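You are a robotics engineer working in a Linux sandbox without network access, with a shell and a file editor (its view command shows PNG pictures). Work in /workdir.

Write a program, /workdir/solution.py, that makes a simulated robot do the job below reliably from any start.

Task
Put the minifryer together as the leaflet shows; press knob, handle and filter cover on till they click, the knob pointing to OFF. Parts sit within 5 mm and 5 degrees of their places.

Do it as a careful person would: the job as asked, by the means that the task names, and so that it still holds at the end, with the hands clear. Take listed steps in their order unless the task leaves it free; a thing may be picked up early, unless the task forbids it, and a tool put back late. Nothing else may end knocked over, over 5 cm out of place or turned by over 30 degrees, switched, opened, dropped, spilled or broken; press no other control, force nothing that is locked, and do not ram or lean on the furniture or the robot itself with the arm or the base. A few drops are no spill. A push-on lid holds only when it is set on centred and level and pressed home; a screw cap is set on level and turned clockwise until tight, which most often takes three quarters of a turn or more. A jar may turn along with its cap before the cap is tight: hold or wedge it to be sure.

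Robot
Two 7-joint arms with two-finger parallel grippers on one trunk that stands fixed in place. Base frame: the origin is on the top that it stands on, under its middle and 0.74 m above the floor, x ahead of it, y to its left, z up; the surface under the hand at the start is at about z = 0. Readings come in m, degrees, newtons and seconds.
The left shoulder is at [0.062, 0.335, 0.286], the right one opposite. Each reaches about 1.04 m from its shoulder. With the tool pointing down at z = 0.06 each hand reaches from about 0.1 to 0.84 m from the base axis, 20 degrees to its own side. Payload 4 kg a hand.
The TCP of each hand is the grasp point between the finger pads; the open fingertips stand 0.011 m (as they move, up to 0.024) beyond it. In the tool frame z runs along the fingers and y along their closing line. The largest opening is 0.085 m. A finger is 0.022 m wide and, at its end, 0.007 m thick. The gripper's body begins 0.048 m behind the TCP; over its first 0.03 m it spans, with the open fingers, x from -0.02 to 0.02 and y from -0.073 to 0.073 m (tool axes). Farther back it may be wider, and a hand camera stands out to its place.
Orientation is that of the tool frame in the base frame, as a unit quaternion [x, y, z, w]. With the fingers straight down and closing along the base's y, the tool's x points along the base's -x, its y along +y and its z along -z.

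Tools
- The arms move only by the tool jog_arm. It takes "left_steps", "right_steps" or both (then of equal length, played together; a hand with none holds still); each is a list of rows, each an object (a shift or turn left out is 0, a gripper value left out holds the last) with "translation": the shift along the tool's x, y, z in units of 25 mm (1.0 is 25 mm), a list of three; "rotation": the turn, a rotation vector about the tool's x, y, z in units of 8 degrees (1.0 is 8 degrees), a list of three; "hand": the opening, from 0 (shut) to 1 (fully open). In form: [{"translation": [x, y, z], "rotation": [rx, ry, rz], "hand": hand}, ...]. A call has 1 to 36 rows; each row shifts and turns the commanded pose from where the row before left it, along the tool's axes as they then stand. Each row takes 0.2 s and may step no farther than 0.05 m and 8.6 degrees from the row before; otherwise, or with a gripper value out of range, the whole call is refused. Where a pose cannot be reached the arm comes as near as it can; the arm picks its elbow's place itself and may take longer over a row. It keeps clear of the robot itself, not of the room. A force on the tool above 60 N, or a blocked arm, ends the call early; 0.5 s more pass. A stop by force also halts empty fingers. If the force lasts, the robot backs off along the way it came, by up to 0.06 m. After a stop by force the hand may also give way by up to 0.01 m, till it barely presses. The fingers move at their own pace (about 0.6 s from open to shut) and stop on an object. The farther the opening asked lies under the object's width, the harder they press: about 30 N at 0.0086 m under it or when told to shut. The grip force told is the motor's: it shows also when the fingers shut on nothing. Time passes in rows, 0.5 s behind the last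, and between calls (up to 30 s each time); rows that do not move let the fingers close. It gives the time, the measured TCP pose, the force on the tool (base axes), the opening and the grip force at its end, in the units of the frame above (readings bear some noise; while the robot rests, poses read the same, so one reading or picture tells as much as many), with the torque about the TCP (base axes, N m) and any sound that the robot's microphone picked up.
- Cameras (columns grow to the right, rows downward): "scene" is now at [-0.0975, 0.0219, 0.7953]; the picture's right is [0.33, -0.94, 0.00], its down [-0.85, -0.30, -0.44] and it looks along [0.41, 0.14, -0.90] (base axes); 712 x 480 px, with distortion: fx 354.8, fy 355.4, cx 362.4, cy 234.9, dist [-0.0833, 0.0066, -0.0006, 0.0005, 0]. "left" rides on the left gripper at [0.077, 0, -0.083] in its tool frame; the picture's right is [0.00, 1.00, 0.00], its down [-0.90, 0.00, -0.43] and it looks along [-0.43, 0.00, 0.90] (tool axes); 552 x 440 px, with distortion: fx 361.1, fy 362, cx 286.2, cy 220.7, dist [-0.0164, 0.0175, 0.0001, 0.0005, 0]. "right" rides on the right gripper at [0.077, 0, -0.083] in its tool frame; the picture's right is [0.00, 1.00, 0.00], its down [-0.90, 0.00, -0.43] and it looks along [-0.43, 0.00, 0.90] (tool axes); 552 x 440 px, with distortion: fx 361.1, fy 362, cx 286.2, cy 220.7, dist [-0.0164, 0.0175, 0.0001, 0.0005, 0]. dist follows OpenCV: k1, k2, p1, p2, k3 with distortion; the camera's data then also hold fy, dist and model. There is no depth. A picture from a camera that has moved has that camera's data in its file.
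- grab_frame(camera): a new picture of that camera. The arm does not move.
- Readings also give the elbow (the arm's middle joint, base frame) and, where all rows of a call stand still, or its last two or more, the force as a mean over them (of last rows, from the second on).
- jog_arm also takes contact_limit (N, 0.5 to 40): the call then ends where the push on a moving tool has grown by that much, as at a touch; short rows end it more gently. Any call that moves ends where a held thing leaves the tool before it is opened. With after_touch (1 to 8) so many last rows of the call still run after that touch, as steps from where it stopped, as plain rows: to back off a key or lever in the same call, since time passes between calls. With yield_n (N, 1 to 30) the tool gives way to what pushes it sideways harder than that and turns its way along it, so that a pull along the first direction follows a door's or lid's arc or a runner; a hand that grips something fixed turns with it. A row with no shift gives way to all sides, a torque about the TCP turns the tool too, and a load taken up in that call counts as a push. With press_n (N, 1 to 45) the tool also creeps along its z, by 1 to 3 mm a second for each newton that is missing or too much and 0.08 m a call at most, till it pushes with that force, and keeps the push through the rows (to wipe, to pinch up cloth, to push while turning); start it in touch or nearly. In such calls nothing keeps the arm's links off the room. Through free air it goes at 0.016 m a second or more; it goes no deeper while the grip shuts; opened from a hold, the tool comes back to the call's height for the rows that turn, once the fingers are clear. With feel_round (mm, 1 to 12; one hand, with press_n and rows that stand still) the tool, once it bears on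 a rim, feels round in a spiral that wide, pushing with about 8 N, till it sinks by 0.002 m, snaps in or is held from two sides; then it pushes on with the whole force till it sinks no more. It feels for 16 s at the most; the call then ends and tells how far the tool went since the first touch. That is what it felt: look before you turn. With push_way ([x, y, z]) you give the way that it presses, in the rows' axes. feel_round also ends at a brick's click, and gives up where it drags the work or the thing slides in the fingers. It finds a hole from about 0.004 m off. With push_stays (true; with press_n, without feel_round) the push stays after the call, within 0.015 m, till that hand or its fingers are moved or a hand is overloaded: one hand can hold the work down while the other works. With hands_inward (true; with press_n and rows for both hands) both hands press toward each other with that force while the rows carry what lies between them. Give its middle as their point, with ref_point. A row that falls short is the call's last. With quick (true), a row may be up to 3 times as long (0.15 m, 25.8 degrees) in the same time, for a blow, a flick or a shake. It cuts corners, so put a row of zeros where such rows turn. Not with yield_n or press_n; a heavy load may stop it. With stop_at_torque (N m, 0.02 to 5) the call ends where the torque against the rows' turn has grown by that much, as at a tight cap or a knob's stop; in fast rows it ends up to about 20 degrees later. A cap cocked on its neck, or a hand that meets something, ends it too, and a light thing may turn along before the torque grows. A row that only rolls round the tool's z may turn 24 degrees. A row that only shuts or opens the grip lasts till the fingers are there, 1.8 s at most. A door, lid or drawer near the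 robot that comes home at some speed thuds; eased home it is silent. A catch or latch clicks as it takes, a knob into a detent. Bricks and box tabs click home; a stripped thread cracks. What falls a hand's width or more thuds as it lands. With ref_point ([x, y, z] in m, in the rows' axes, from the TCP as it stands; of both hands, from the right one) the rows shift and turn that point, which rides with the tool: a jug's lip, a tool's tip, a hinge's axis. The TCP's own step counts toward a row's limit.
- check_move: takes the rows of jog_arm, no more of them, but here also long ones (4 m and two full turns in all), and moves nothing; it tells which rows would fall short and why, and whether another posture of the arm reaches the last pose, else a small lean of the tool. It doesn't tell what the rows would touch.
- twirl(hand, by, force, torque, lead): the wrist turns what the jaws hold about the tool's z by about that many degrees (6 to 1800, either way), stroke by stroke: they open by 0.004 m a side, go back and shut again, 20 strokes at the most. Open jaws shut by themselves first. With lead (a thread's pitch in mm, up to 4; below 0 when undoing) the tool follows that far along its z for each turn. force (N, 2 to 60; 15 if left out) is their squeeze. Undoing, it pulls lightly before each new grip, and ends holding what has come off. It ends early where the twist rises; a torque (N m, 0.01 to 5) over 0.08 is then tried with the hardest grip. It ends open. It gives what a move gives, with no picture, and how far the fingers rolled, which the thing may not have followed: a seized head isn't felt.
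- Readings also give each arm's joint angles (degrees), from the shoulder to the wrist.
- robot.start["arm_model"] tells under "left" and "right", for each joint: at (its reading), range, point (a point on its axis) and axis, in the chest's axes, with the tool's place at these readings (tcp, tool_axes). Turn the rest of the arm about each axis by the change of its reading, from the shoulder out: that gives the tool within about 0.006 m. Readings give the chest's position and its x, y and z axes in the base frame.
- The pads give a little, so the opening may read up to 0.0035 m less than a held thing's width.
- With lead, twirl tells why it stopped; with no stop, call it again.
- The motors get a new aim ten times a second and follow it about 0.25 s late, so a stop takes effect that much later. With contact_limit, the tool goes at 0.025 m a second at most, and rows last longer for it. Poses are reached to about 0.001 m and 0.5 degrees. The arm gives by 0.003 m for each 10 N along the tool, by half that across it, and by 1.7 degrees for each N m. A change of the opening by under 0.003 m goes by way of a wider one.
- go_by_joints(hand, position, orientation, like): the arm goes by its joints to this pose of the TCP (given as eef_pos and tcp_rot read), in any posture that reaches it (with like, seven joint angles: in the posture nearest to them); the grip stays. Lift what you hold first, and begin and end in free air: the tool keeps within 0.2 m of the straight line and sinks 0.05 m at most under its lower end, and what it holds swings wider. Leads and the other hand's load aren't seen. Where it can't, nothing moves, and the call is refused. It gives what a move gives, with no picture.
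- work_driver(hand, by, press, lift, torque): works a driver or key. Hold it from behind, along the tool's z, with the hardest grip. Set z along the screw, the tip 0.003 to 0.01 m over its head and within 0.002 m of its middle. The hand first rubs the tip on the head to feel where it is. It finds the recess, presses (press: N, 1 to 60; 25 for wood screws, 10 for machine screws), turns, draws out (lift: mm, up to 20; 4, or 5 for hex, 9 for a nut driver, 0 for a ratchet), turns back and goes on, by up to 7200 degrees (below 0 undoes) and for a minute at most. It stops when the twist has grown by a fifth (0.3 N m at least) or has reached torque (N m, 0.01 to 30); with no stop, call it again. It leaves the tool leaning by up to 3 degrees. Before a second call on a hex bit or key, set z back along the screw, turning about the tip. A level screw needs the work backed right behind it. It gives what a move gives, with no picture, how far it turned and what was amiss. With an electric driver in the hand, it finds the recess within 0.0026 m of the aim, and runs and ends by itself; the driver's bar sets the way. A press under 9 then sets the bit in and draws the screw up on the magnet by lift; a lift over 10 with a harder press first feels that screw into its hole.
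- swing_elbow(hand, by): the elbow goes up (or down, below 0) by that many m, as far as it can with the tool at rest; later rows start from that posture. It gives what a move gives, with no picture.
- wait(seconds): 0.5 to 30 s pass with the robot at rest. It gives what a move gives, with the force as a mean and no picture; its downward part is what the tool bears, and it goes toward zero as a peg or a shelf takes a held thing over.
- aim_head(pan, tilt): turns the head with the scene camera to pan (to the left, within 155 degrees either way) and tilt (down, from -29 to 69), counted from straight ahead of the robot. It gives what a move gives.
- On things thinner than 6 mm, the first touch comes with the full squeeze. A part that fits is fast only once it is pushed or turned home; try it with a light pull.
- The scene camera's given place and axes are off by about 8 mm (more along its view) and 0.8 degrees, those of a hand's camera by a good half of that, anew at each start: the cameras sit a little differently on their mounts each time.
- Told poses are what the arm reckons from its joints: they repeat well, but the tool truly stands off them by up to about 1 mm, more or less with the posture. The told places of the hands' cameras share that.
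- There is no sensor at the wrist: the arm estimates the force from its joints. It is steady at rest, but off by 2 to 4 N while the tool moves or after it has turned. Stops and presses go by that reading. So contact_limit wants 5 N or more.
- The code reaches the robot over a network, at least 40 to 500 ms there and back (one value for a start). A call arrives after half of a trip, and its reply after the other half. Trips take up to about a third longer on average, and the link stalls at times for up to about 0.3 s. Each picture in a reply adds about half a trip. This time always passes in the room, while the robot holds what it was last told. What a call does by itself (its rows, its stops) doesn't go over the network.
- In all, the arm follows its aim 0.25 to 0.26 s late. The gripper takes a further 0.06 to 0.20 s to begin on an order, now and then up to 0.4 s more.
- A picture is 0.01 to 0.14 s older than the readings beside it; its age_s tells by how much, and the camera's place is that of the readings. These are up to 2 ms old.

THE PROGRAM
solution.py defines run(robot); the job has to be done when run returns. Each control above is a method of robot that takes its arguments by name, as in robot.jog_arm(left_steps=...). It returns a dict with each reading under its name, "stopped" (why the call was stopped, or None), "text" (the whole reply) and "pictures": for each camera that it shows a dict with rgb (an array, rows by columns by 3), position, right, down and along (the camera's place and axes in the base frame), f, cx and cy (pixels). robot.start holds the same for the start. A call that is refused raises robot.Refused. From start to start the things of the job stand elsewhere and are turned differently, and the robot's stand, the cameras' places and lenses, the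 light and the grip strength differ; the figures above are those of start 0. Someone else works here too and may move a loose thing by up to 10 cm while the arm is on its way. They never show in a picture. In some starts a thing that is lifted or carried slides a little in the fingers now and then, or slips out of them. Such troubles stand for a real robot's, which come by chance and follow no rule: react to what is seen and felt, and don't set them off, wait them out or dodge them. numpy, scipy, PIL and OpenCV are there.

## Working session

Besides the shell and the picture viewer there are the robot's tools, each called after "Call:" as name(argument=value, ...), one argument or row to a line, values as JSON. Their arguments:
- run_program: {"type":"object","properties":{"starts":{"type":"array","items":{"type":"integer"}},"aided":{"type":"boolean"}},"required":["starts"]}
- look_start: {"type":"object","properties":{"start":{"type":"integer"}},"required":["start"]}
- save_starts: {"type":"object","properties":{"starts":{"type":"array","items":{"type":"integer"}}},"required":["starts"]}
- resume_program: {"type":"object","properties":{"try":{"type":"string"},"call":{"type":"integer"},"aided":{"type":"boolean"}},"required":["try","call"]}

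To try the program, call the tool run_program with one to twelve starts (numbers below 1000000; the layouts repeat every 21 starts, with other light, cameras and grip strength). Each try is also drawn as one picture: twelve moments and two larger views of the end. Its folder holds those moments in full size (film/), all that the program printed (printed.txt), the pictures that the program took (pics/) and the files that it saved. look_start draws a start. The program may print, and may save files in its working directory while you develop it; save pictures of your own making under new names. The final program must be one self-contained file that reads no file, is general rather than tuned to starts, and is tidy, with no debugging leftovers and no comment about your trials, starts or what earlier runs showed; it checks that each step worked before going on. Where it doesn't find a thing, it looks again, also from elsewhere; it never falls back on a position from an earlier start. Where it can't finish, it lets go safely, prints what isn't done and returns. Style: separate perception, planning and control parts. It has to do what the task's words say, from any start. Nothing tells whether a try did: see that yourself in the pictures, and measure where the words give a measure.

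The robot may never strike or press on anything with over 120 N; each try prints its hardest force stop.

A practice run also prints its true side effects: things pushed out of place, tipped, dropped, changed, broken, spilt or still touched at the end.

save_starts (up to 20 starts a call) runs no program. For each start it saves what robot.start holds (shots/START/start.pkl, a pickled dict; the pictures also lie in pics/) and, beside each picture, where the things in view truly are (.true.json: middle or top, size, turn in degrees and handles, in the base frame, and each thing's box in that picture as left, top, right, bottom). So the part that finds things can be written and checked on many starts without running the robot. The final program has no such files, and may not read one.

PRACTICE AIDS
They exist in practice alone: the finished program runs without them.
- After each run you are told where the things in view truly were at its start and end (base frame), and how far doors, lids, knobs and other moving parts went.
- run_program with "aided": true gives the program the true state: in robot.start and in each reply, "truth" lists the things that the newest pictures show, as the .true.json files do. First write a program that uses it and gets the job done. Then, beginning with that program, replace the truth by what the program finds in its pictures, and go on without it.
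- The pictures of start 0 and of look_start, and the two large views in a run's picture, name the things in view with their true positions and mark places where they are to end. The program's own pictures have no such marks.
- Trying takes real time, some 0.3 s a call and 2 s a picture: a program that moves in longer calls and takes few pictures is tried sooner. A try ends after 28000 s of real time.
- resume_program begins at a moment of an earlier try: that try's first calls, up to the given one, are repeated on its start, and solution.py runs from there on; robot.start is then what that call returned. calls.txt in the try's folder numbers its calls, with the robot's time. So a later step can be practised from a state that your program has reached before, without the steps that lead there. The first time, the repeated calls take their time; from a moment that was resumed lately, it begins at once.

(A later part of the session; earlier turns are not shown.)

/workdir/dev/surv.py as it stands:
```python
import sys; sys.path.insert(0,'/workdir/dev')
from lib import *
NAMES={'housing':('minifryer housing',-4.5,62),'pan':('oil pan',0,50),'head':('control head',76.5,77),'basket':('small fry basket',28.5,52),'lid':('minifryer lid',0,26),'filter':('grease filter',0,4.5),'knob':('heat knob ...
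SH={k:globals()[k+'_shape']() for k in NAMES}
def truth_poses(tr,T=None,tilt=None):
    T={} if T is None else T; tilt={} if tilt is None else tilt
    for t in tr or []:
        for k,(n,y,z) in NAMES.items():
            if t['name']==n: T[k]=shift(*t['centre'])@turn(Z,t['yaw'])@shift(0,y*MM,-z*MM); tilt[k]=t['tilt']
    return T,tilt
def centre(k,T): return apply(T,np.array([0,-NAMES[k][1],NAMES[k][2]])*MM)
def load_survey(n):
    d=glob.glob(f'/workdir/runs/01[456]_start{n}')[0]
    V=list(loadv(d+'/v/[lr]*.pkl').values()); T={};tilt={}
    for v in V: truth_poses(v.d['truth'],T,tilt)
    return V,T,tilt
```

```bash
cd /workdir && sed -n 1660,2040p solution.py
```

```text
        self.mount_error = np.eye(4)  # of its camera
        self.clicked = False

    def call(self, control, **arguments):
        try:
            self.reply = getattr(self.robot, control)(**arguments)
        except self.robot.Refused as refusal:
            raise Setback(f"the {self.side} arm refused: {refusal}") from refusal
        self.clicked |= any(sound in str(self.reply.get("heard")) for sound in ("snap", "click"))
        return self.reply["stopped"]

    def jog(self, rows, **options):
        return self.call("jog_arm", **{f"{self.side}_steps": rows}, **options)

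    @property
    def tool(self):
        axes = Rotation.from_quat(self.reply[f"{self.side}_tcp_rot"]).as_matrix()
        return pose(axes, self.reply[f"{self.side}_eef_pos"] + self.bias)

    @property
    def down(self):
        """The way straight down, in the tool's axes."""
        return (-self.tool[2, :3]).tolist()

    @property
    def width(self):
        return float(np.clip(self.reply[f"{self.side}_width"], 0, FULL_OPENING))

    def picture(self):
        self.call("wait", seconds=0.5)
        view = View(self.robot.grab_frame(camera=self.side)["pictures"][self.side], self.side, self.width)
        view.correct(self.mount_error)
        self.bias = self.bias + view.tool[:3, 3] - self.tool[:3, 3]
        return view

    def picture_from(self, tool):
        self.travel(tool)
        return self.picture()

    def follow(self, goals, pace, **options):
        """Moves the tool along straight lines through the goals; returns why it was stopped, or None."""
        poses = [self.tool]
        for goal in goals:
            start, (distance, angle) = poses[-1], gap(poses[-1], goal)
            count = int(max(distance / pace, angle / min(280 * pace, 8))) + 1
            poses += [start @ nudge(step_between(start, goal) * (i + 1) / count) for i in range(count)]
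        steps = [step_between(a, b) for a, b in zip(poses, poses[1:])]
        rows = [{"translation": (step[:3] / 0.025).tolist(), "rotation": (np.degrees(step[3:]) / 8).tolist()}
                for step in steps]
        for first in range(0, len(rows), MOST_ROWS):
            stopped = self.jog(rows[first:first + MOST_ROWS], **options)
            if stopped:
                return stopped
        return None

    def move(self, *goals, pace=FREE_PACE):
        """Moves through free air, and checks that the tool arrived."""
        for _ in range(2):
            stopped = self.follow(goals, pace)
            if stopped:
                raise Setback(f"the {self.side} arm was stopped: {stopped}")
            distance, angle = gap(self.tool, goals[-1])
            if distance < 3 * MM and angle < 1.5:
                return
            if distance > 0.03:
                break
            goals = goals[-1:]
        raise Setback(f"the {self.side} arm fell short of its goal by {distance / MM:.0f} mm and {angle:.0f} degrees")

    def feel_to(self, *goals, limit=TOUCH):
        """Moves slowly through the goals; tells whether it ended early at a touch."""
        return bool(self.follow(goals, TOUCH_PACE, contact_limit=limit))

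    def travel(self, goal):
        """Brings the hand from one pose high in the air to another, if need be by way of a third."""
        if max(gap(self.tool, goal) / np.array([0.005, 2])) < 1:
            return
        for x, z in ((0.4, 0.15), (0.5, 0.1), (0.3, 0.25), (0.4, 0.2)):
            if self.swing_to(goal):
                return
            halfway = shift(*self.arm.shoulder + (x, 0, z)) @ turn(Y, 180)
            if not self.swing_to(halfway):
                self.move(raised(self.tool, halfway[2, 3]), halfway)
        raise Setback(f"the {self.side} arm finds no way")

    def swing_to(self, goal):
        """Goes by the joints, and ends with the elbow upright; tells whether the arm found a way."""
        try:
            stopped = self.call("go_by_joints", hand=self.side, position=goal[:3, 3].tolist(),
                                orientation=Rotation.from_matrix(goal[:3, :3]).as_quat().tolist(),
                                like=self.arm.solve([goal])[0][0].tolist())
        except Setback:
            return False
        if stopped:
            raise Setback(f"the {self.side} arm was stopped: {stopped}")
        return True

    def open(self, width):
        self.jog([{"hand": min(width / FULL_OPENING, 1.0)}, {}, {}])

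    def press(self, force, **options):
        """Pushes straight down with the force."""
        self.jog([{}] * 8, press_n=force, push_way=self.down, **options)


# Poses from which the left hand sees the table (x, y, z, yaw, lean); the right hand's are mirrored.
LOOKOUTS = ((0.36, 0.30, 0.42, 80, 15), (0.48, 0.32, 0.40, 125, 15), (0.36, 0.25, 0.42, 180, -10),
            (0.33, 0.15, 0.42, -90, 0), (0.40, 0.10, 0.40, 30, -5))
DETOURS = ((0, 0, 0, 0, 0), (-0.06, 0, -0.02, 25, 0), (-0.02, -0.04, 0.03, -25, 0))  # added to them, to look again
REST = (0.33, 0.33, 0.76, 180, -50)


def station(side, x, y, z, yaw, lean):
    mirror = 1 if side == "left" else -1
    return shift(x, mirror * y, z) @ turn(Z, mirror * yaw) @ turn(Y, 180 - lean)


class Crew:
    """Both hands. One works at a time, while the other rests out of its way."""

    def __init__(self, robot):
        self.hands = {side: Hand(robot, side) for side in ("left", "right")}
        self.arms = {side: hand.arm for side, hand in self.hands.items()}
        self.hand = self.hands["right"]

    def use(self, side):
        if side != self.hand.side:
            self.rest(self.hand)
            self.hand = self.hands[side]
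        if self.hand.width < FULL_OPENING - 2 * MM:
            self.hand.open(FULL_OPENING)
        return self.hand

    @staticmethod
    def rest(hand):
        hand.travel(station(hand.side, *REST))

    def tour(self, detour):
        """Views of the whole table."""
        views = []
        for side in self.hands:
            hand = self.use(side)
            for lookout in LOOKOUTS:
                with suppress(Setback):
                    views.append(hand.picture_from(station(side, *np.add(lookout, detour))))
        return views


LET_GO_HEIGHT = 12 * MM  # over its seat, up to which a part that does not click may be let go
ROOM_IN_PAN = 60.5 * MM, 67.3 * MM  # for the shut fingertips, from its middle along x and y


class Transfer:
    """One hand's work on one part, from the approach to the release."""

    def __init__(self, hand, planner, plan):
        self.hand, self.planner, self.plan = hand, planner, plan
        self.scene, self.part, self.grip = planner.scene, planner.part, plan.grip
        self.opening = self.grip.width + 2 * self.grip.play
        self.held = None  # the part's pose in the tool frame, while it is in the fingers
        self.origin = None  # the part's pose before it was lifted

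    def tool_for(self, place):
        return place @ inverse(self.held)

    def height_over(self, seat):
        return (inverse(seat) @ self.hand.tool @ self.held)[2, 3]

    def check_grip(self):
        if abs(self.hand.width - self.grip.width) > 5 * MM:
            raise Setback(f"the {self.part.name} is not in the fingers")

    def watch(self):
        """Takes a picture and sees how the part lies in the fingers."""
        view = self.hand.picture()
        self.check_grip()
        held = self.scene.track_held(self.part, self.held, view)
        if held is None:
            raise Setback(f"the {self.part.name} is not seen in the fingers")
        self.held = held
        return view

    def sight(self):
        """Takes a picture of the part before the fingers; returns the tool pose that takes it."""
        if not self.scene.track(self.part, [self.hand.picture()]):
            raise Moved(f"the {self.part.name} is not where it was")
        return self.scene.places[self.part] @ self.grip.take

    def approach(self):
        """Brings the hand before the part; returns the tool pose that takes it."""
        hand, planner, back = self.hand, self.planner, shift(z=-STAND_OFF)
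        hand.travel(planner.perch(hand.side, self.scene.places[self.part] @ self.grip.take @ back))
        take = self.sight()
        hand.move(planner.overhead(take @ back))
        hand.open(self.opening)
        hand.move(take @ back, pace=CARRY_PACE)
        return self.sight()

    def take(self):
        hand, take = self.hand, self.approach()
        if hand.feel_to(take @ shift(z=-0.8 * STAND_OFF), take) and gap(hand.tool, take)[0] > 2.5 * MM:
            raise Setback(f"the fingers met something on their way to the {self.part.name}")
        take = self.sight()
        if gap(hand.tool, take)[0] > 4 * MM:
            hand.feel_to(take)
        hand.open(0)
        miss = step_between(hand.tool, take)
        self.held = shift(miss[0], 0, miss[2]) @ inverse(self.grip.take)
        self.check_grip()

    def drag(self):
        """Draws the part along under the shut fingertips."""
        hand, touch = self.hand, self.approach()
        if not hand.feel_to(shift(z=0.01) @ touch, shift(z=-0.012) @ touch):
            raise Setback(f"the fingers missed the {self.part.name}")
        way = shift(*(self.plan.goal - self.scene.places[self.part])[:2, 3])
        hand.follow([way @ hand.tool], TOUCH_PACE, press_n=TOUCH, push_way=hand.down)
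        self.scene.places[self.part] = self.plan.goal

    def lift(self):
        hand, planner, hold = self.hand, self.planner, self.grip.hold
        self.origin = hand.tool @ self.held
        self.held = inverse(hold) @ self.grip.take @ self.held
        _, corner = planner.way_out(hand.tool, self.grip)
        hand.move(corner, *planner.lowered(hand.side, [planner.lifted(corner, hold)], hold), pace=GENTLE_PACE)
        self.watch()

    def carry(self, goal):
        hand, planner, hold = self.hand, self.planner, inverse(self.held)
        ends, tools = [planner.lifted(tool, hold) for tool in (hand.tool, goal @ hold)], None
        if max(tilt_of(tool @ self.held) for tool in ends) < 30:
            tools = planner.route(hand.side, *ends, hold, self.grip.width)[1]
        way = planner.lowered(hand.side, tools, hold) if tools else planner.swing(hand.side, *ends, hold)
        hand.move(*way, pace=GENTLE_PACE if self.part.rolls else CARRY_PACE)

    def take_over(self, giver):
        """Takes hold of the part that the other hand holds out."""
        hand = self.hand
        hand.travel(self.scene.places[self.part] @ self.grip.take @ shift(z=-PASSING_ROOM))
        giver.watch()
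        place = self.scene.places[self.part]
        hand.move(place @ self.grip.take @ shift(z=-0.05), pace=CARRY_PACE)
        if hand.feel_to(place @ self.grip.take):
            raise Setback(f"the fingers met something on their way to the {self.part.name}")
        hand.open(0)
        self.check_grip()
        self.held, self.origin = inverse(hand.tool) @ place, self.plan.goal

    def stand_back(self):
        """Leaves the part to the other hand."""
        self.held = None
        self.hand.open(FULL_OPENING)
        self.hand.follow([self.hand.tool @ shift(z=-PASSING_ROOM)], CARRY_PACE)
        Crew.rest(self.hand)

    def lay_down(self, goal):
        tool = self.tool_for(goal)
        _, corner = self.planner.way_out(tool, self.grip)
        self.carry(corner @ self.held)
        self.hand.move(raised(corner, tool[2, 3] + 0.04), pace=CARRY_PACE)
        self.hand.feel_to(shift(z=-0.01) @ tool)

    def watch_seat(self):
        """Takes a picture that shows the part and its host; returns the seat."""
        scene, part, view = self.scene, self.part, self.watch()
        if not scene.track_fryer([view], follow=part not in (PAN, BASKET)):  # these two hide too much of it
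            raise Moved("the fryer is not where it was")
        if part.host is not HOUSING:
            scene.track(part.host, [view], across=1, yaw=0.5)
        return nearest_twin(part, scene.seat(part), self.plan.goal)

    def aim(self):
        """Holds the part just over the mouth of its seat, correcting by pictures; returns the seat."""
        for clearance in (0.025, 0.005, 0.004, 0.004):
            seat = self.watch_seat()
            tool = self.tool_for(seat @ shift(0, -self.part.shy, self.part.entry + clearance))
            miss = np.linalg.norm((tool - self.hand.tool)[:2, 3])
            self.hand.move(raised(tool, self.hand.tool[2, 3]), tool, pace=GENTLE_PACE)
            if clearance < 0.005 and miss < 1 * MM:
                break
        return seat

    def insert(self):
        """Lowers the part onto its seat, and presses it home if it has to click."""
        hand, part = self.hand, self.part
        self.carry(self.plan.goal @ shift(y=-part.shy))
        for attempt in range(3):
            seat, hand.clicked = self.aim(), False
            if part is PAN:
                self.lower_pan(seat)
            else:
                self.lower(seat)
            if part.clicks:
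                self.press_home(seat)
            elif attempt and part is not PAN and self.height_over(seat) > LET_GO_HEIGHT:
                hand.press(10, feel_round=4)
            if hand.clicked if part.clicks else self.height_over(seat) < LET_GO_HEIGHT:
                self.origin = None
                if part.drop:  # the fingertips bear on the host, and would drag it along as they open
                    hand.move(shift(z=1.2 * MM) @ hand.tool)
                return
            hand.move(self.planner.lifted(hand.tool, inverse(self.held)), pace=GENTLE_PACE)
        raise Setback(f"the {part.name} would not go home")

    def lower(self, seat):
        """Lowers the part till it touches; where it misses the mouth of its seat, tries a little to each side."""
        hand, part = self.hand, self.part
        for x, y in part.pecks:
            hand.feel_to(*(self.tool_for(seat @ shift(x * MM, y * MM, z)) for z in (part.entry + 0.004, -0.005)))
            if hand.clicked or self.height_over(seat) < part.entry / 2 or (x, y) == part.pecks[-1]:
                return
            hand.move(shift(z=4 * MM) @ hand.tool)

    def press_home(self, seat):
        hand, part = self.hand, self.part
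        entered = self.height_over(seat) < part.entry / 2
        if not hand.clicked and entered:
            hand.press(20)
        if not hand.clicked and (entered or part is not HANDLE):  # on top of its stud, the handle would drag the basket
            hand.press(22, feel_round=4)
        if hand.clicked and part is HANDLE:
            self.slide()

    def lower_pan(self, seat):
        """Inside the housing the hand comes upright, so that its outer finger passes the housing's wall."""
        hand, grip, hanging = self.hand, self.grip, self.held
        halfway = self.tool_for(seat @ shift(z=0.037))
        if hand.feel_to(halfway):
            return
        out = np.sign(grip.leave[0, 3])
        slid = np.subtract(*(apply(held, RIM * (out, 1, 1)) for held in (hanging, inverse(grip.hold))))
        self.held = shift(slid[0], 0, slid[2]) @ inverse(grip.leave)
        way = [self.tool_for(seat @ shift(out * x * MM, 0, z * MM))
               for x, z in ((3, 37), (3, 15), (-0.5, 5), (-0.5, -2))]
        hand.move(way[0], pace=GENTLE_PACE)
        if hand.feel_to(*way[1:], limit=12) and self.height_over(seat) > LET_GO_HEIGHT:
            self.held = hanging
            hand.move(way[0], halfway, pace=GENTLE_PACE)

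    def slide(self):
        """Shifts the part, which rests on its host, to its home."""
        place = level(self.hand.tool @ self.held)
        home = nearest_twin(self.part, self.scene.home(self.part), place)
        self.hand.feel_to(shift(z=place[2, 3] - home[2, 3] + 0.5 * MM) @ home @ inverse(place) @ self.hand.tool)

    def centre_pan(self):
        """Pushes the pan to the middle of the housing, from inside and with the shut fingertips."""
        hand, place, seat = self.hand, self.scene.places[PAN], self.plan.goal
        middle = place @ pinch((0, 0, 88), 90 * np.sign(-self.grip.leave[1, 0]), 0, 0)
        hand.travel(self.planner.perch(hand.side, middle))
        hand.move(self.planner.overhead(middle))
        hand.open(0)
        if not hand.feel_to(shift(z=0.02) @ middle, middle):
            for axis, room, miss in zip(place[:3, :2].T, ROOM_IN_PAN, step_between(place, seat)):
                if abs(miss) > 1.2 * MM:
                    hand.move(shift(*axis * np.sign(miss) * (room - 6 * MM)) @ middle, pace=CARRY_PACE)
                    hand.feel_to(shift(*axis * (np.sign(miss) * room + miss)) @ middle)
                    hand.move(middle, pace=CARRY_PACE)
        hand.move(self.planner.overhead(middle), pace=CARRY_PACE)
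        hand.open(FULL_OPENING)

    def release(self):
        hand = self.hand
        if self.held is not None:
            self.scene.places[self.part], self.held = hand.tool @ self.held, None
            hand.open(max(self.opening, hand.width + 10 * MM))
        away = hand.tool @ shift(z=-STAND_OFF * (hand.tool[2, 3] < self.planner.clear_height))
        hand.move(away, self.planner.overhead(away), pace=CARRY_PACE)
        hand.open(FULL_OPENING)

    def rise(self):
        self.hand.move(self.planner.perch(self.hand.side, self.hand.tool))

    def put_back(self):
        """Lays the part down, if it is still in the fingers: where it was taken, or else right below."""
        hand = self.hand
        if self.held is not None and self.origin is not None and hand.width > 3 * MM:
            try:
                hand.follow([self.planner.lifted(hand.tool, inverse(self.held))], GENTLE_PACE)
                self.lay_down(self.origin)
            except Setback:
```

```bash
cd /workdir && sed -n 2040,2250p solution.py; python dev/unused.py
```

```text
            except Setback:
                lowest = extent(self.part.shape.boxes, hand.tool @ self.held)[0][2]
                hand.feel_to(shift(z=-lowest * (hand.width > 3 * MM)) @ hand.tool)


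ATTEMPTS = 12  # moves for each part
SEARCHES = 11  # rounds of pictures for a part that is lost


class Job:
    """The steps of the assembly."""

    def __init__(self, robot):
        self.crew = Crew(robot)
        self.scene = Scene({side: arm.shoulder for side, arm in self.crew.arms.items()})
        self.transfer = None  # the one that is under way
        self.clicked = set()  # the parts that were heard to click home
        self.shifts = defaultdict(int)  # how often each part has been shifted to the middle
        self.penalties = defaultdict(float)  # for each hand and grip that has failed

    def planner(self, part):
        return RightingPlanner(self.crew.arms, part, self.scene, self.penalties)

    def survey(self):
        for views in itertools.accumulate(map(self.crew.tour, DETOURS)):
            self.scene.survey(views)
            if len(self.scene.places) == len(PLAINEST_FIRST):
                break
        for side, hand in self.crew.hands.items():
            hand.mount_error = nudge(self.scene.mounts[side])
        if HOUSING not in self.scene.places:
            raise DeadEnd("the housing is not to be seen")

    def look_at(self, part, point):
        """Two views of the point, by the hand at work if that can reach."""
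        for hand in sorted(self.crew.hands.values(), key=lambda hand: hand is not self.crew.hand):
            vantages = self.planner(part).vantages(hand.side, hand.tool, point)
            if vantages:
                return [self.crew.use(hand.side).picture_from(vantage) for vantage in vantages]
        return []

    def inspect(self, part, *views):
        """Sees how the part sits on the fryer; tells whether it is there."""
        top = apply(self.scene.seat(part), part.shape.bounds[1] * Z)
        return self.scene.inspect(part, [*views, *self.look_at(part, top)])

    def search(self, part):
        """Finds a part that was lost from sight. It is believed only where it has been seen from nearby."""
        scene, views, visited, detours = self.scene, [], [], itertools.cycle(DETOURS)
        middle, last = part.shape.bounds.mean(axis=0), scene.places.pop(part, None)
        hunch = None if last is None else np.r_[apply(last, middle)[:2], 0.05]
        for count, margin in enumerate(np.linspace(0.08, 0, SEARCHES)):
            if hunch is None or count % 3 == 2:
                views = views[-6:] + self.crew.tour(next(detours))
            else:
                views = views[-14:] + self.look_at(part, hunch)
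                visited.append(hunch)
            if not scene.track_fryer(views):
                scene.locate_fryer(views)
            hunch = None
            for fit in scene.find_fallen(part, views):
                point = apply(fit.frame, middle)
                distance = min((np.linalg.norm((point - other)[:2]) for other in visited), default=np.inf)
                if fit.proof > part.threshold + margin and distance < 0.15:
                    scene.accept(part, fit, views)
                    return
                if fit.evidence > 0.9 * part.threshold and distance > 0.04:
                    hunch = point
                    break
        raise DeadEnd(f"the {part.name} is not to be seen")

    def begin(self, planner, plan):
        if plan is None:
            raise Setback(f"no hand can bring the {planner.part.name} to its place")
        self.transfer = Transfer(self.crew.use(plan.side), planner, plan)
        return self.transfer

    def finish(self, transfer, part):
        """Lets go, and sees how the part has come to lie."""
        transfer.release()
        view = transfer.hand.picture()
        transfer.rise()
        self.transfer = None
        if not transfer.plan.seats:
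            self.search(part)
        elif not self.inspect(part, view):
            raise Setback(f"the {part.name} is not where it was put")

    def break_off(self, setback):
        """Puts back what the hand carries, and brings the hand up."""
        transfer, self.transfer = self.transfer, None
        if transfer:
            self.penalties[transfer.hand.side, transfer.grip] += 0.5 if isinstance(setback, Moved) else 3
            for step in transfer.put_back, transfer.release, transfer.rise:
                with suppress(Setback):
                    step()

    def pass_on(self, giver):
        """Hands the part over to the other hand; returns that hand's transfer."""
        plan = giver.plan.then
        taker = Transfer(self.crew.hands[plan.side], giver.planner, plan)
        giver.carry(giver.plan.goal)
        giver.watch()
        try:
            taker.take_over(giver)
        except Setback:
            taker.stand_back()
            raise
        self.transfer, self.crew.hand = taker, taker.hand
        giver.stand_back()
        taker.watch()
        return taker

    def bring(self, planner, plan):
        """Carries a part to its seat, or to a spot from which that is easier."""
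        part, transfer = planner.part, self.begin(planner, plan)
        transfer.take()
        transfer.lift()
        if transfer.plan.then:
            transfer = self.pass_on(transfer)
        if transfer.plan.seats:
            transfer.insert()
            self.clicked |= {part} if part.clicks else set()
        else:
            transfer.lay_down(transfer.plan.goal)
        self.finish(transfer, part)

    def draw_out(self, planner):
        """Drags a part from a spot where no grip fits."""
        transfer = self.begin(planner, planner.plan_drag(self.scene.places[planner.part]))
        transfer.drag()
        self.finish(transfer, planner.part)

    def centre(self, loose, part):
        """Shifts what has play on its seat, the part or its host, to the middle."""
        planner = self.planner(loose)
        transfer = self.begin(planner, planner.plan_slide(self.scene.places[loose], self.scene.seat(loose)))
        if loose is PAN:
            transfer.centre_pan()
        else:
            transfer.take()
            transfer.slide()
        self.finish(transfer, part)

    def lay_aside(self, part):
        """Takes the part from where the handle will overhang it; tells whether nothing was left to do."""
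        planner, place = self.planner(part), self.scene.places[part]
        plan = self.scene.overhung(part, place) and planner.plan_aside(place)
        if plan:
            self.bring(planner, plan)
        return not plan

    def install(self, part):
        """Makes the next move that brings the part home; tells whether nothing was left to do."""
        scene, planner, place = self.scene, self.planner(part), self.scene.places[part]
        loose = [one for one in (part, part.host) if scene.astray(one) > one.slack + self.shifts[part] * 0.4 * MM]
        if not (part in self.clicked if part.clicks else scene.seated(part)):
            plan = planner.plan(place, scene.seat(part)) if tilt_of(place) < 30 else None
            plan = plan or planner.plan_righting(place)
            if plan:
                self.bring(planner, plan)
            else:
                self.draw_out(planner)
        elif loose and self.shifts[part] < 4:
            self.shifts[part] += 1
            self.centre(loose[0], part)
        else:
            scene.fryer.append(part)
        return part in scene.fryer

    def repeat(self, move, part, lost=False):
        """Repeats a move till nothing is left to do. After a setback, the part is looked for anew."""
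        for _ in range(ATTEMPTS):
            try:
                if lost or part not in self.scene.places:
                    self.search(part)
                    lost = False
                if move(part):
                    return
            except Setback as setback:
                print("Trying again:", setback)
                self.break_off(setback)
                lost = True
        raise DeadEnd(f"the {part.name} could not be fitted")

    def assemble(self):
        for part in STEPS:
            for later in AFTER_HANDLE if part is HANDLE else ():
                self.repeat(self.lay_aside, later)
            self.repeat(self.install, part)
        for part in HANDLE, COVER:  # they ride on loose parts, which a later step may have shifted
            self.scene.fryer.remove(part)
            self.repeat(self.install, part, lost=not self.inspect(part))

    def run(self):
        try:
            self.survey()
            self.assemble()
        except (Setback, DeadEnd) as reason:
            print("Giving up:", reason)
        with suppress(Setback):
            self.crew.rest(self.crew.hand)
        for part in STEPS:
            if part not in self.scene.fryer or self.scene.astray(part) > 5 * MM:
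                print(f"Not done: the {part.name} is not in its place")


def run(robot):
    Job(robot).run()
long lines 0 120
```

```bash
cd /workdir/dev && ls resume.state 2>/dev/null; cat t_plan.py | head -40; timeout 550 python t_plan.py 55 56; cd /workdir; cp solution.py dev/solution_036.py
```

```text
from surv import *
P={k:globals()[k.upper()] for k in NAMES}
def arms_of(n):
    s=pickle.load(open(glob.glob(f'/workdir/runs/01[456]_start{n}/start.pkl')[0],'rb')); ch=pose(np.array(s['chest axes']).T,s['chest position'])
    return {h:Arm(s['arm_model'][h],ch) for h in ('left','right')}
def scene_of(n):
    arms=arms_of(n); S=Scene({h:a.shoulder for h,a in arms.items()}); F,S.mounts,B,S.bounds=pickle.load(open(f'/workdir/dev/scenes/{n}.pkl','rb'))
    S.places={P[k]:T for k,T in F.items()}; S.boards=[(board_shape(round(b[0,1,0]*2e3)),f) for b,f in B]; return arms,S
if __name__=='__main__':
  print([p.name for p in STEPS])
  for n in (list(map(int,sys.argv[1:])) or range(42,63)):
    arms,S=scene_of(n); t0=time.time(); line=''
    for p in STEPS[:int(os.environ.get("N",8))]:
        line+=' |'
        for q in AFTER_HANDLE if p is HANDLE else ():
            if S.overhung(q,S.places[q]):
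                r=Planner(arms,q,S,defaultdict(float)).plan_aside(S.places[q]); line+=' ASIDE %s'%(r and '%s %.1f'%(r.side[0],r.cost))
                if r: S.places[q]=r.goal
        for _ in range(3):
            r=Planner(arms,p,S,defaultdict(float)).plan(S.places[p],S.seat(p))
            line+=(' %s %2.0f %4.1f'%(r.side[0],180-tilt_of(r.grip.take),r.cost) if r else ' ---------')
            if not r or r.seats: break
            S.places[p]=r.goal; line+=' >'
        S.places[p]=S.seat(p); pl=Planner(arms,p,S,defaultdict(float))
        if r and len(pl.vantages(r.side,r.goal@r.grip.leave,apply(S.seat(p),p.shape.bounds[1]*Z)))<2: line+=' NOV'
        if p.slack<1 and not pl.plan_slide(S.places[p],S.seat(p)): line+=' NOS'
        S.fryer.append(p)
    print('%2d %2.0f'%(n%21,time.time()-t0),line)
['pan', 'control head', 'knob', 'basket', 'handle', 'lid', 'filter', 'filter cover']
13 15  | l 17  1.6 | l 20  1.7 | l  0  0.2 | l  0  0.1 | ASIDE r 3.3 l 10  4.9 > l  0  0.2 | l  0  0.1 | l  0  0.1 | l  0  0.5
14 11  | l 23  4.8 | r 10  0.7 | l  0  0.1 | l  0  0.1 | ASIDE r 0.2 l  0  3.1 | l  0  0.1 | l  0  0.2 | r  0  0.4
```

Call:
run_program(
  starts=[131,132],
)

```text
start 131: the program ran to its end; ended at 1092 s after 490 calls; force stops 0; side effects: none; picture: runs/036_start131/film.png
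truly, at the start (base frame, m): minifryer housing middle [0.311, 0.213, 0.062], turned -94.0 degrees; oil pan middle [0.203, 0.561, 0.058], turned 78.0 degrees; control head middle [0.498, -0.24, 0.085], turned -32.0 degrees; small fry basket middle [0.453, 0.575, 0.06], turned 50.0 degrees; minifryer lid middle [0.435, -0.001, 0.034], turned -90.0 degrees; grease filter middle [0.215, 0.03, 0.013], turned 34.0 degrees; heat knob middle [0.17, -0.3, 0.011], turned 152.0 degrees; basket handle middle [0.187, 0.419, 0.016], turned 109.0 degrees; filter cover middle [0.163, -0.182, 0.011], turned 161.0 degrees; blue prep board middle [0.365, -0.071, 0.004], turned -90.0 degrees; minifryer leaflet middle [0.645, 0.234, 0.133], turned -90.0 degrees
truly, at the end (base frame, m): minifryer housing middle [0.311, 0.214, 0.062], turned -94.0 degrees; oil pan middle [0.307, 0.214, 0.071], turned 87.0 degrees; control head middle [0.344, 0.212, 0.105], turned -94.0 degrees; small fry basket middle [0.275, 0.216, 0.087], turned -93.0 degrees; minifryer lid middle [0.307, 0.213, 0.14], turned -94.0 degrees; heat knob middle [0.419, 0.207, 0.186], turned -94.0 degrees; basket handle middle [0.159, 0.223, 0.136], turned -94.0 degrees; filter cover middle [0.359, 0.21, 0.147], turned 85.0 degrees

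start 132: the program ran to its end; ended at 814 s after 396 calls; force stops 0; side effects: none; picture: runs/036_start132/film.png
truly, at the start (base frame, m): minifryer housing middle [0.39, 0.231, 0.062], turned -96.0 degrees; oil pan middle [0.262, 0.681, 0.058], turned 96.0 degrees; control head middle [0.61, -0.216, 0.082], turned 101.0 degrees; small fry basket middle [0.437, 0.49, 0.06], turned 173.0 degrees; minifryer lid middle [0.435, -0.001, 0.034], turned -90.0 degrees; grease filter middle [0.112, 0.043, 0.005], turned -66.0 degrees; heat knob middle [0.31, -0.019, 0.019], turned -25.0 degrees; basket handle middle [0.226, 0.466, 0.017], turned -173.0 degrees; filter cover middle [0.319, -0.189, 0.015], turned 149.0 degrees; blue prep board middle [0.365, -0.071, 0.004], turned -90.0 degrees; minifryer leaflet middle [0.653, 0.218, 0.133], turned -90.0 degrees
truly, at the end (base frame, m): minifryer housing middle [0.39, 0.23, 0.062], turned -96.0 degrees; oil pan middle [0.386, 0.231, 0.071], turned 84.0 degrees; control head middle [0.425, 0.226, 0.106], turned -96.0 degrees; small fry basket middle [0.354, 0.236, 0.087], turned -96.0 degrees; minifryer lid middle [0.386, 0.229, 0.14], turned -96.0 degrees; heat knob middle [0.501, 0.218, 0.186], turned -96.0 degrees; basket handle middle [0.238, 0.248, 0.136], turned -96.0 degrees; filter cover middle [0.437, 0.224, 0.147], turned -96.0 degrees
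```

```bash
cd /workdir; for s in 131 132; do echo "== $s"; cat runs/036_start$s/printed.txt; ls runs/036_start$s; grep -c . runs/036_start$s/calls.txt; done; cat dev/tally.sh; head -5 runs/036_start131/calls.txt
```

```text
== 131
calls.txt
film
film.png
pics
printed.txt
solution.py
490
== 132
calls.txt
film
film.png
pics
printed.txt
solution.py
396
cat /tmp/t1.txt /tmp/t2.txt | awk '{k=$2; w=$3; if($3=="cover"){k="cover";w=$4}; r="fail"; if($NF=="GRIP"){r=($0~/drag/)?"drag":"grip"}; c[k" "w" "r]++} END{for(k in c) print k,c[k]}' | sort | paste -sd';'; cat /tmp/t1.txt /tmp/t2.txt | grep -v "GRIP" | sort -k2,3 | head -40
1 8.0 s go_by_joints
2 12.6 s go_by_joints
3 14.1 s wait
4 14.5 s grab_frame
5 17.6 s go_by_joints
```

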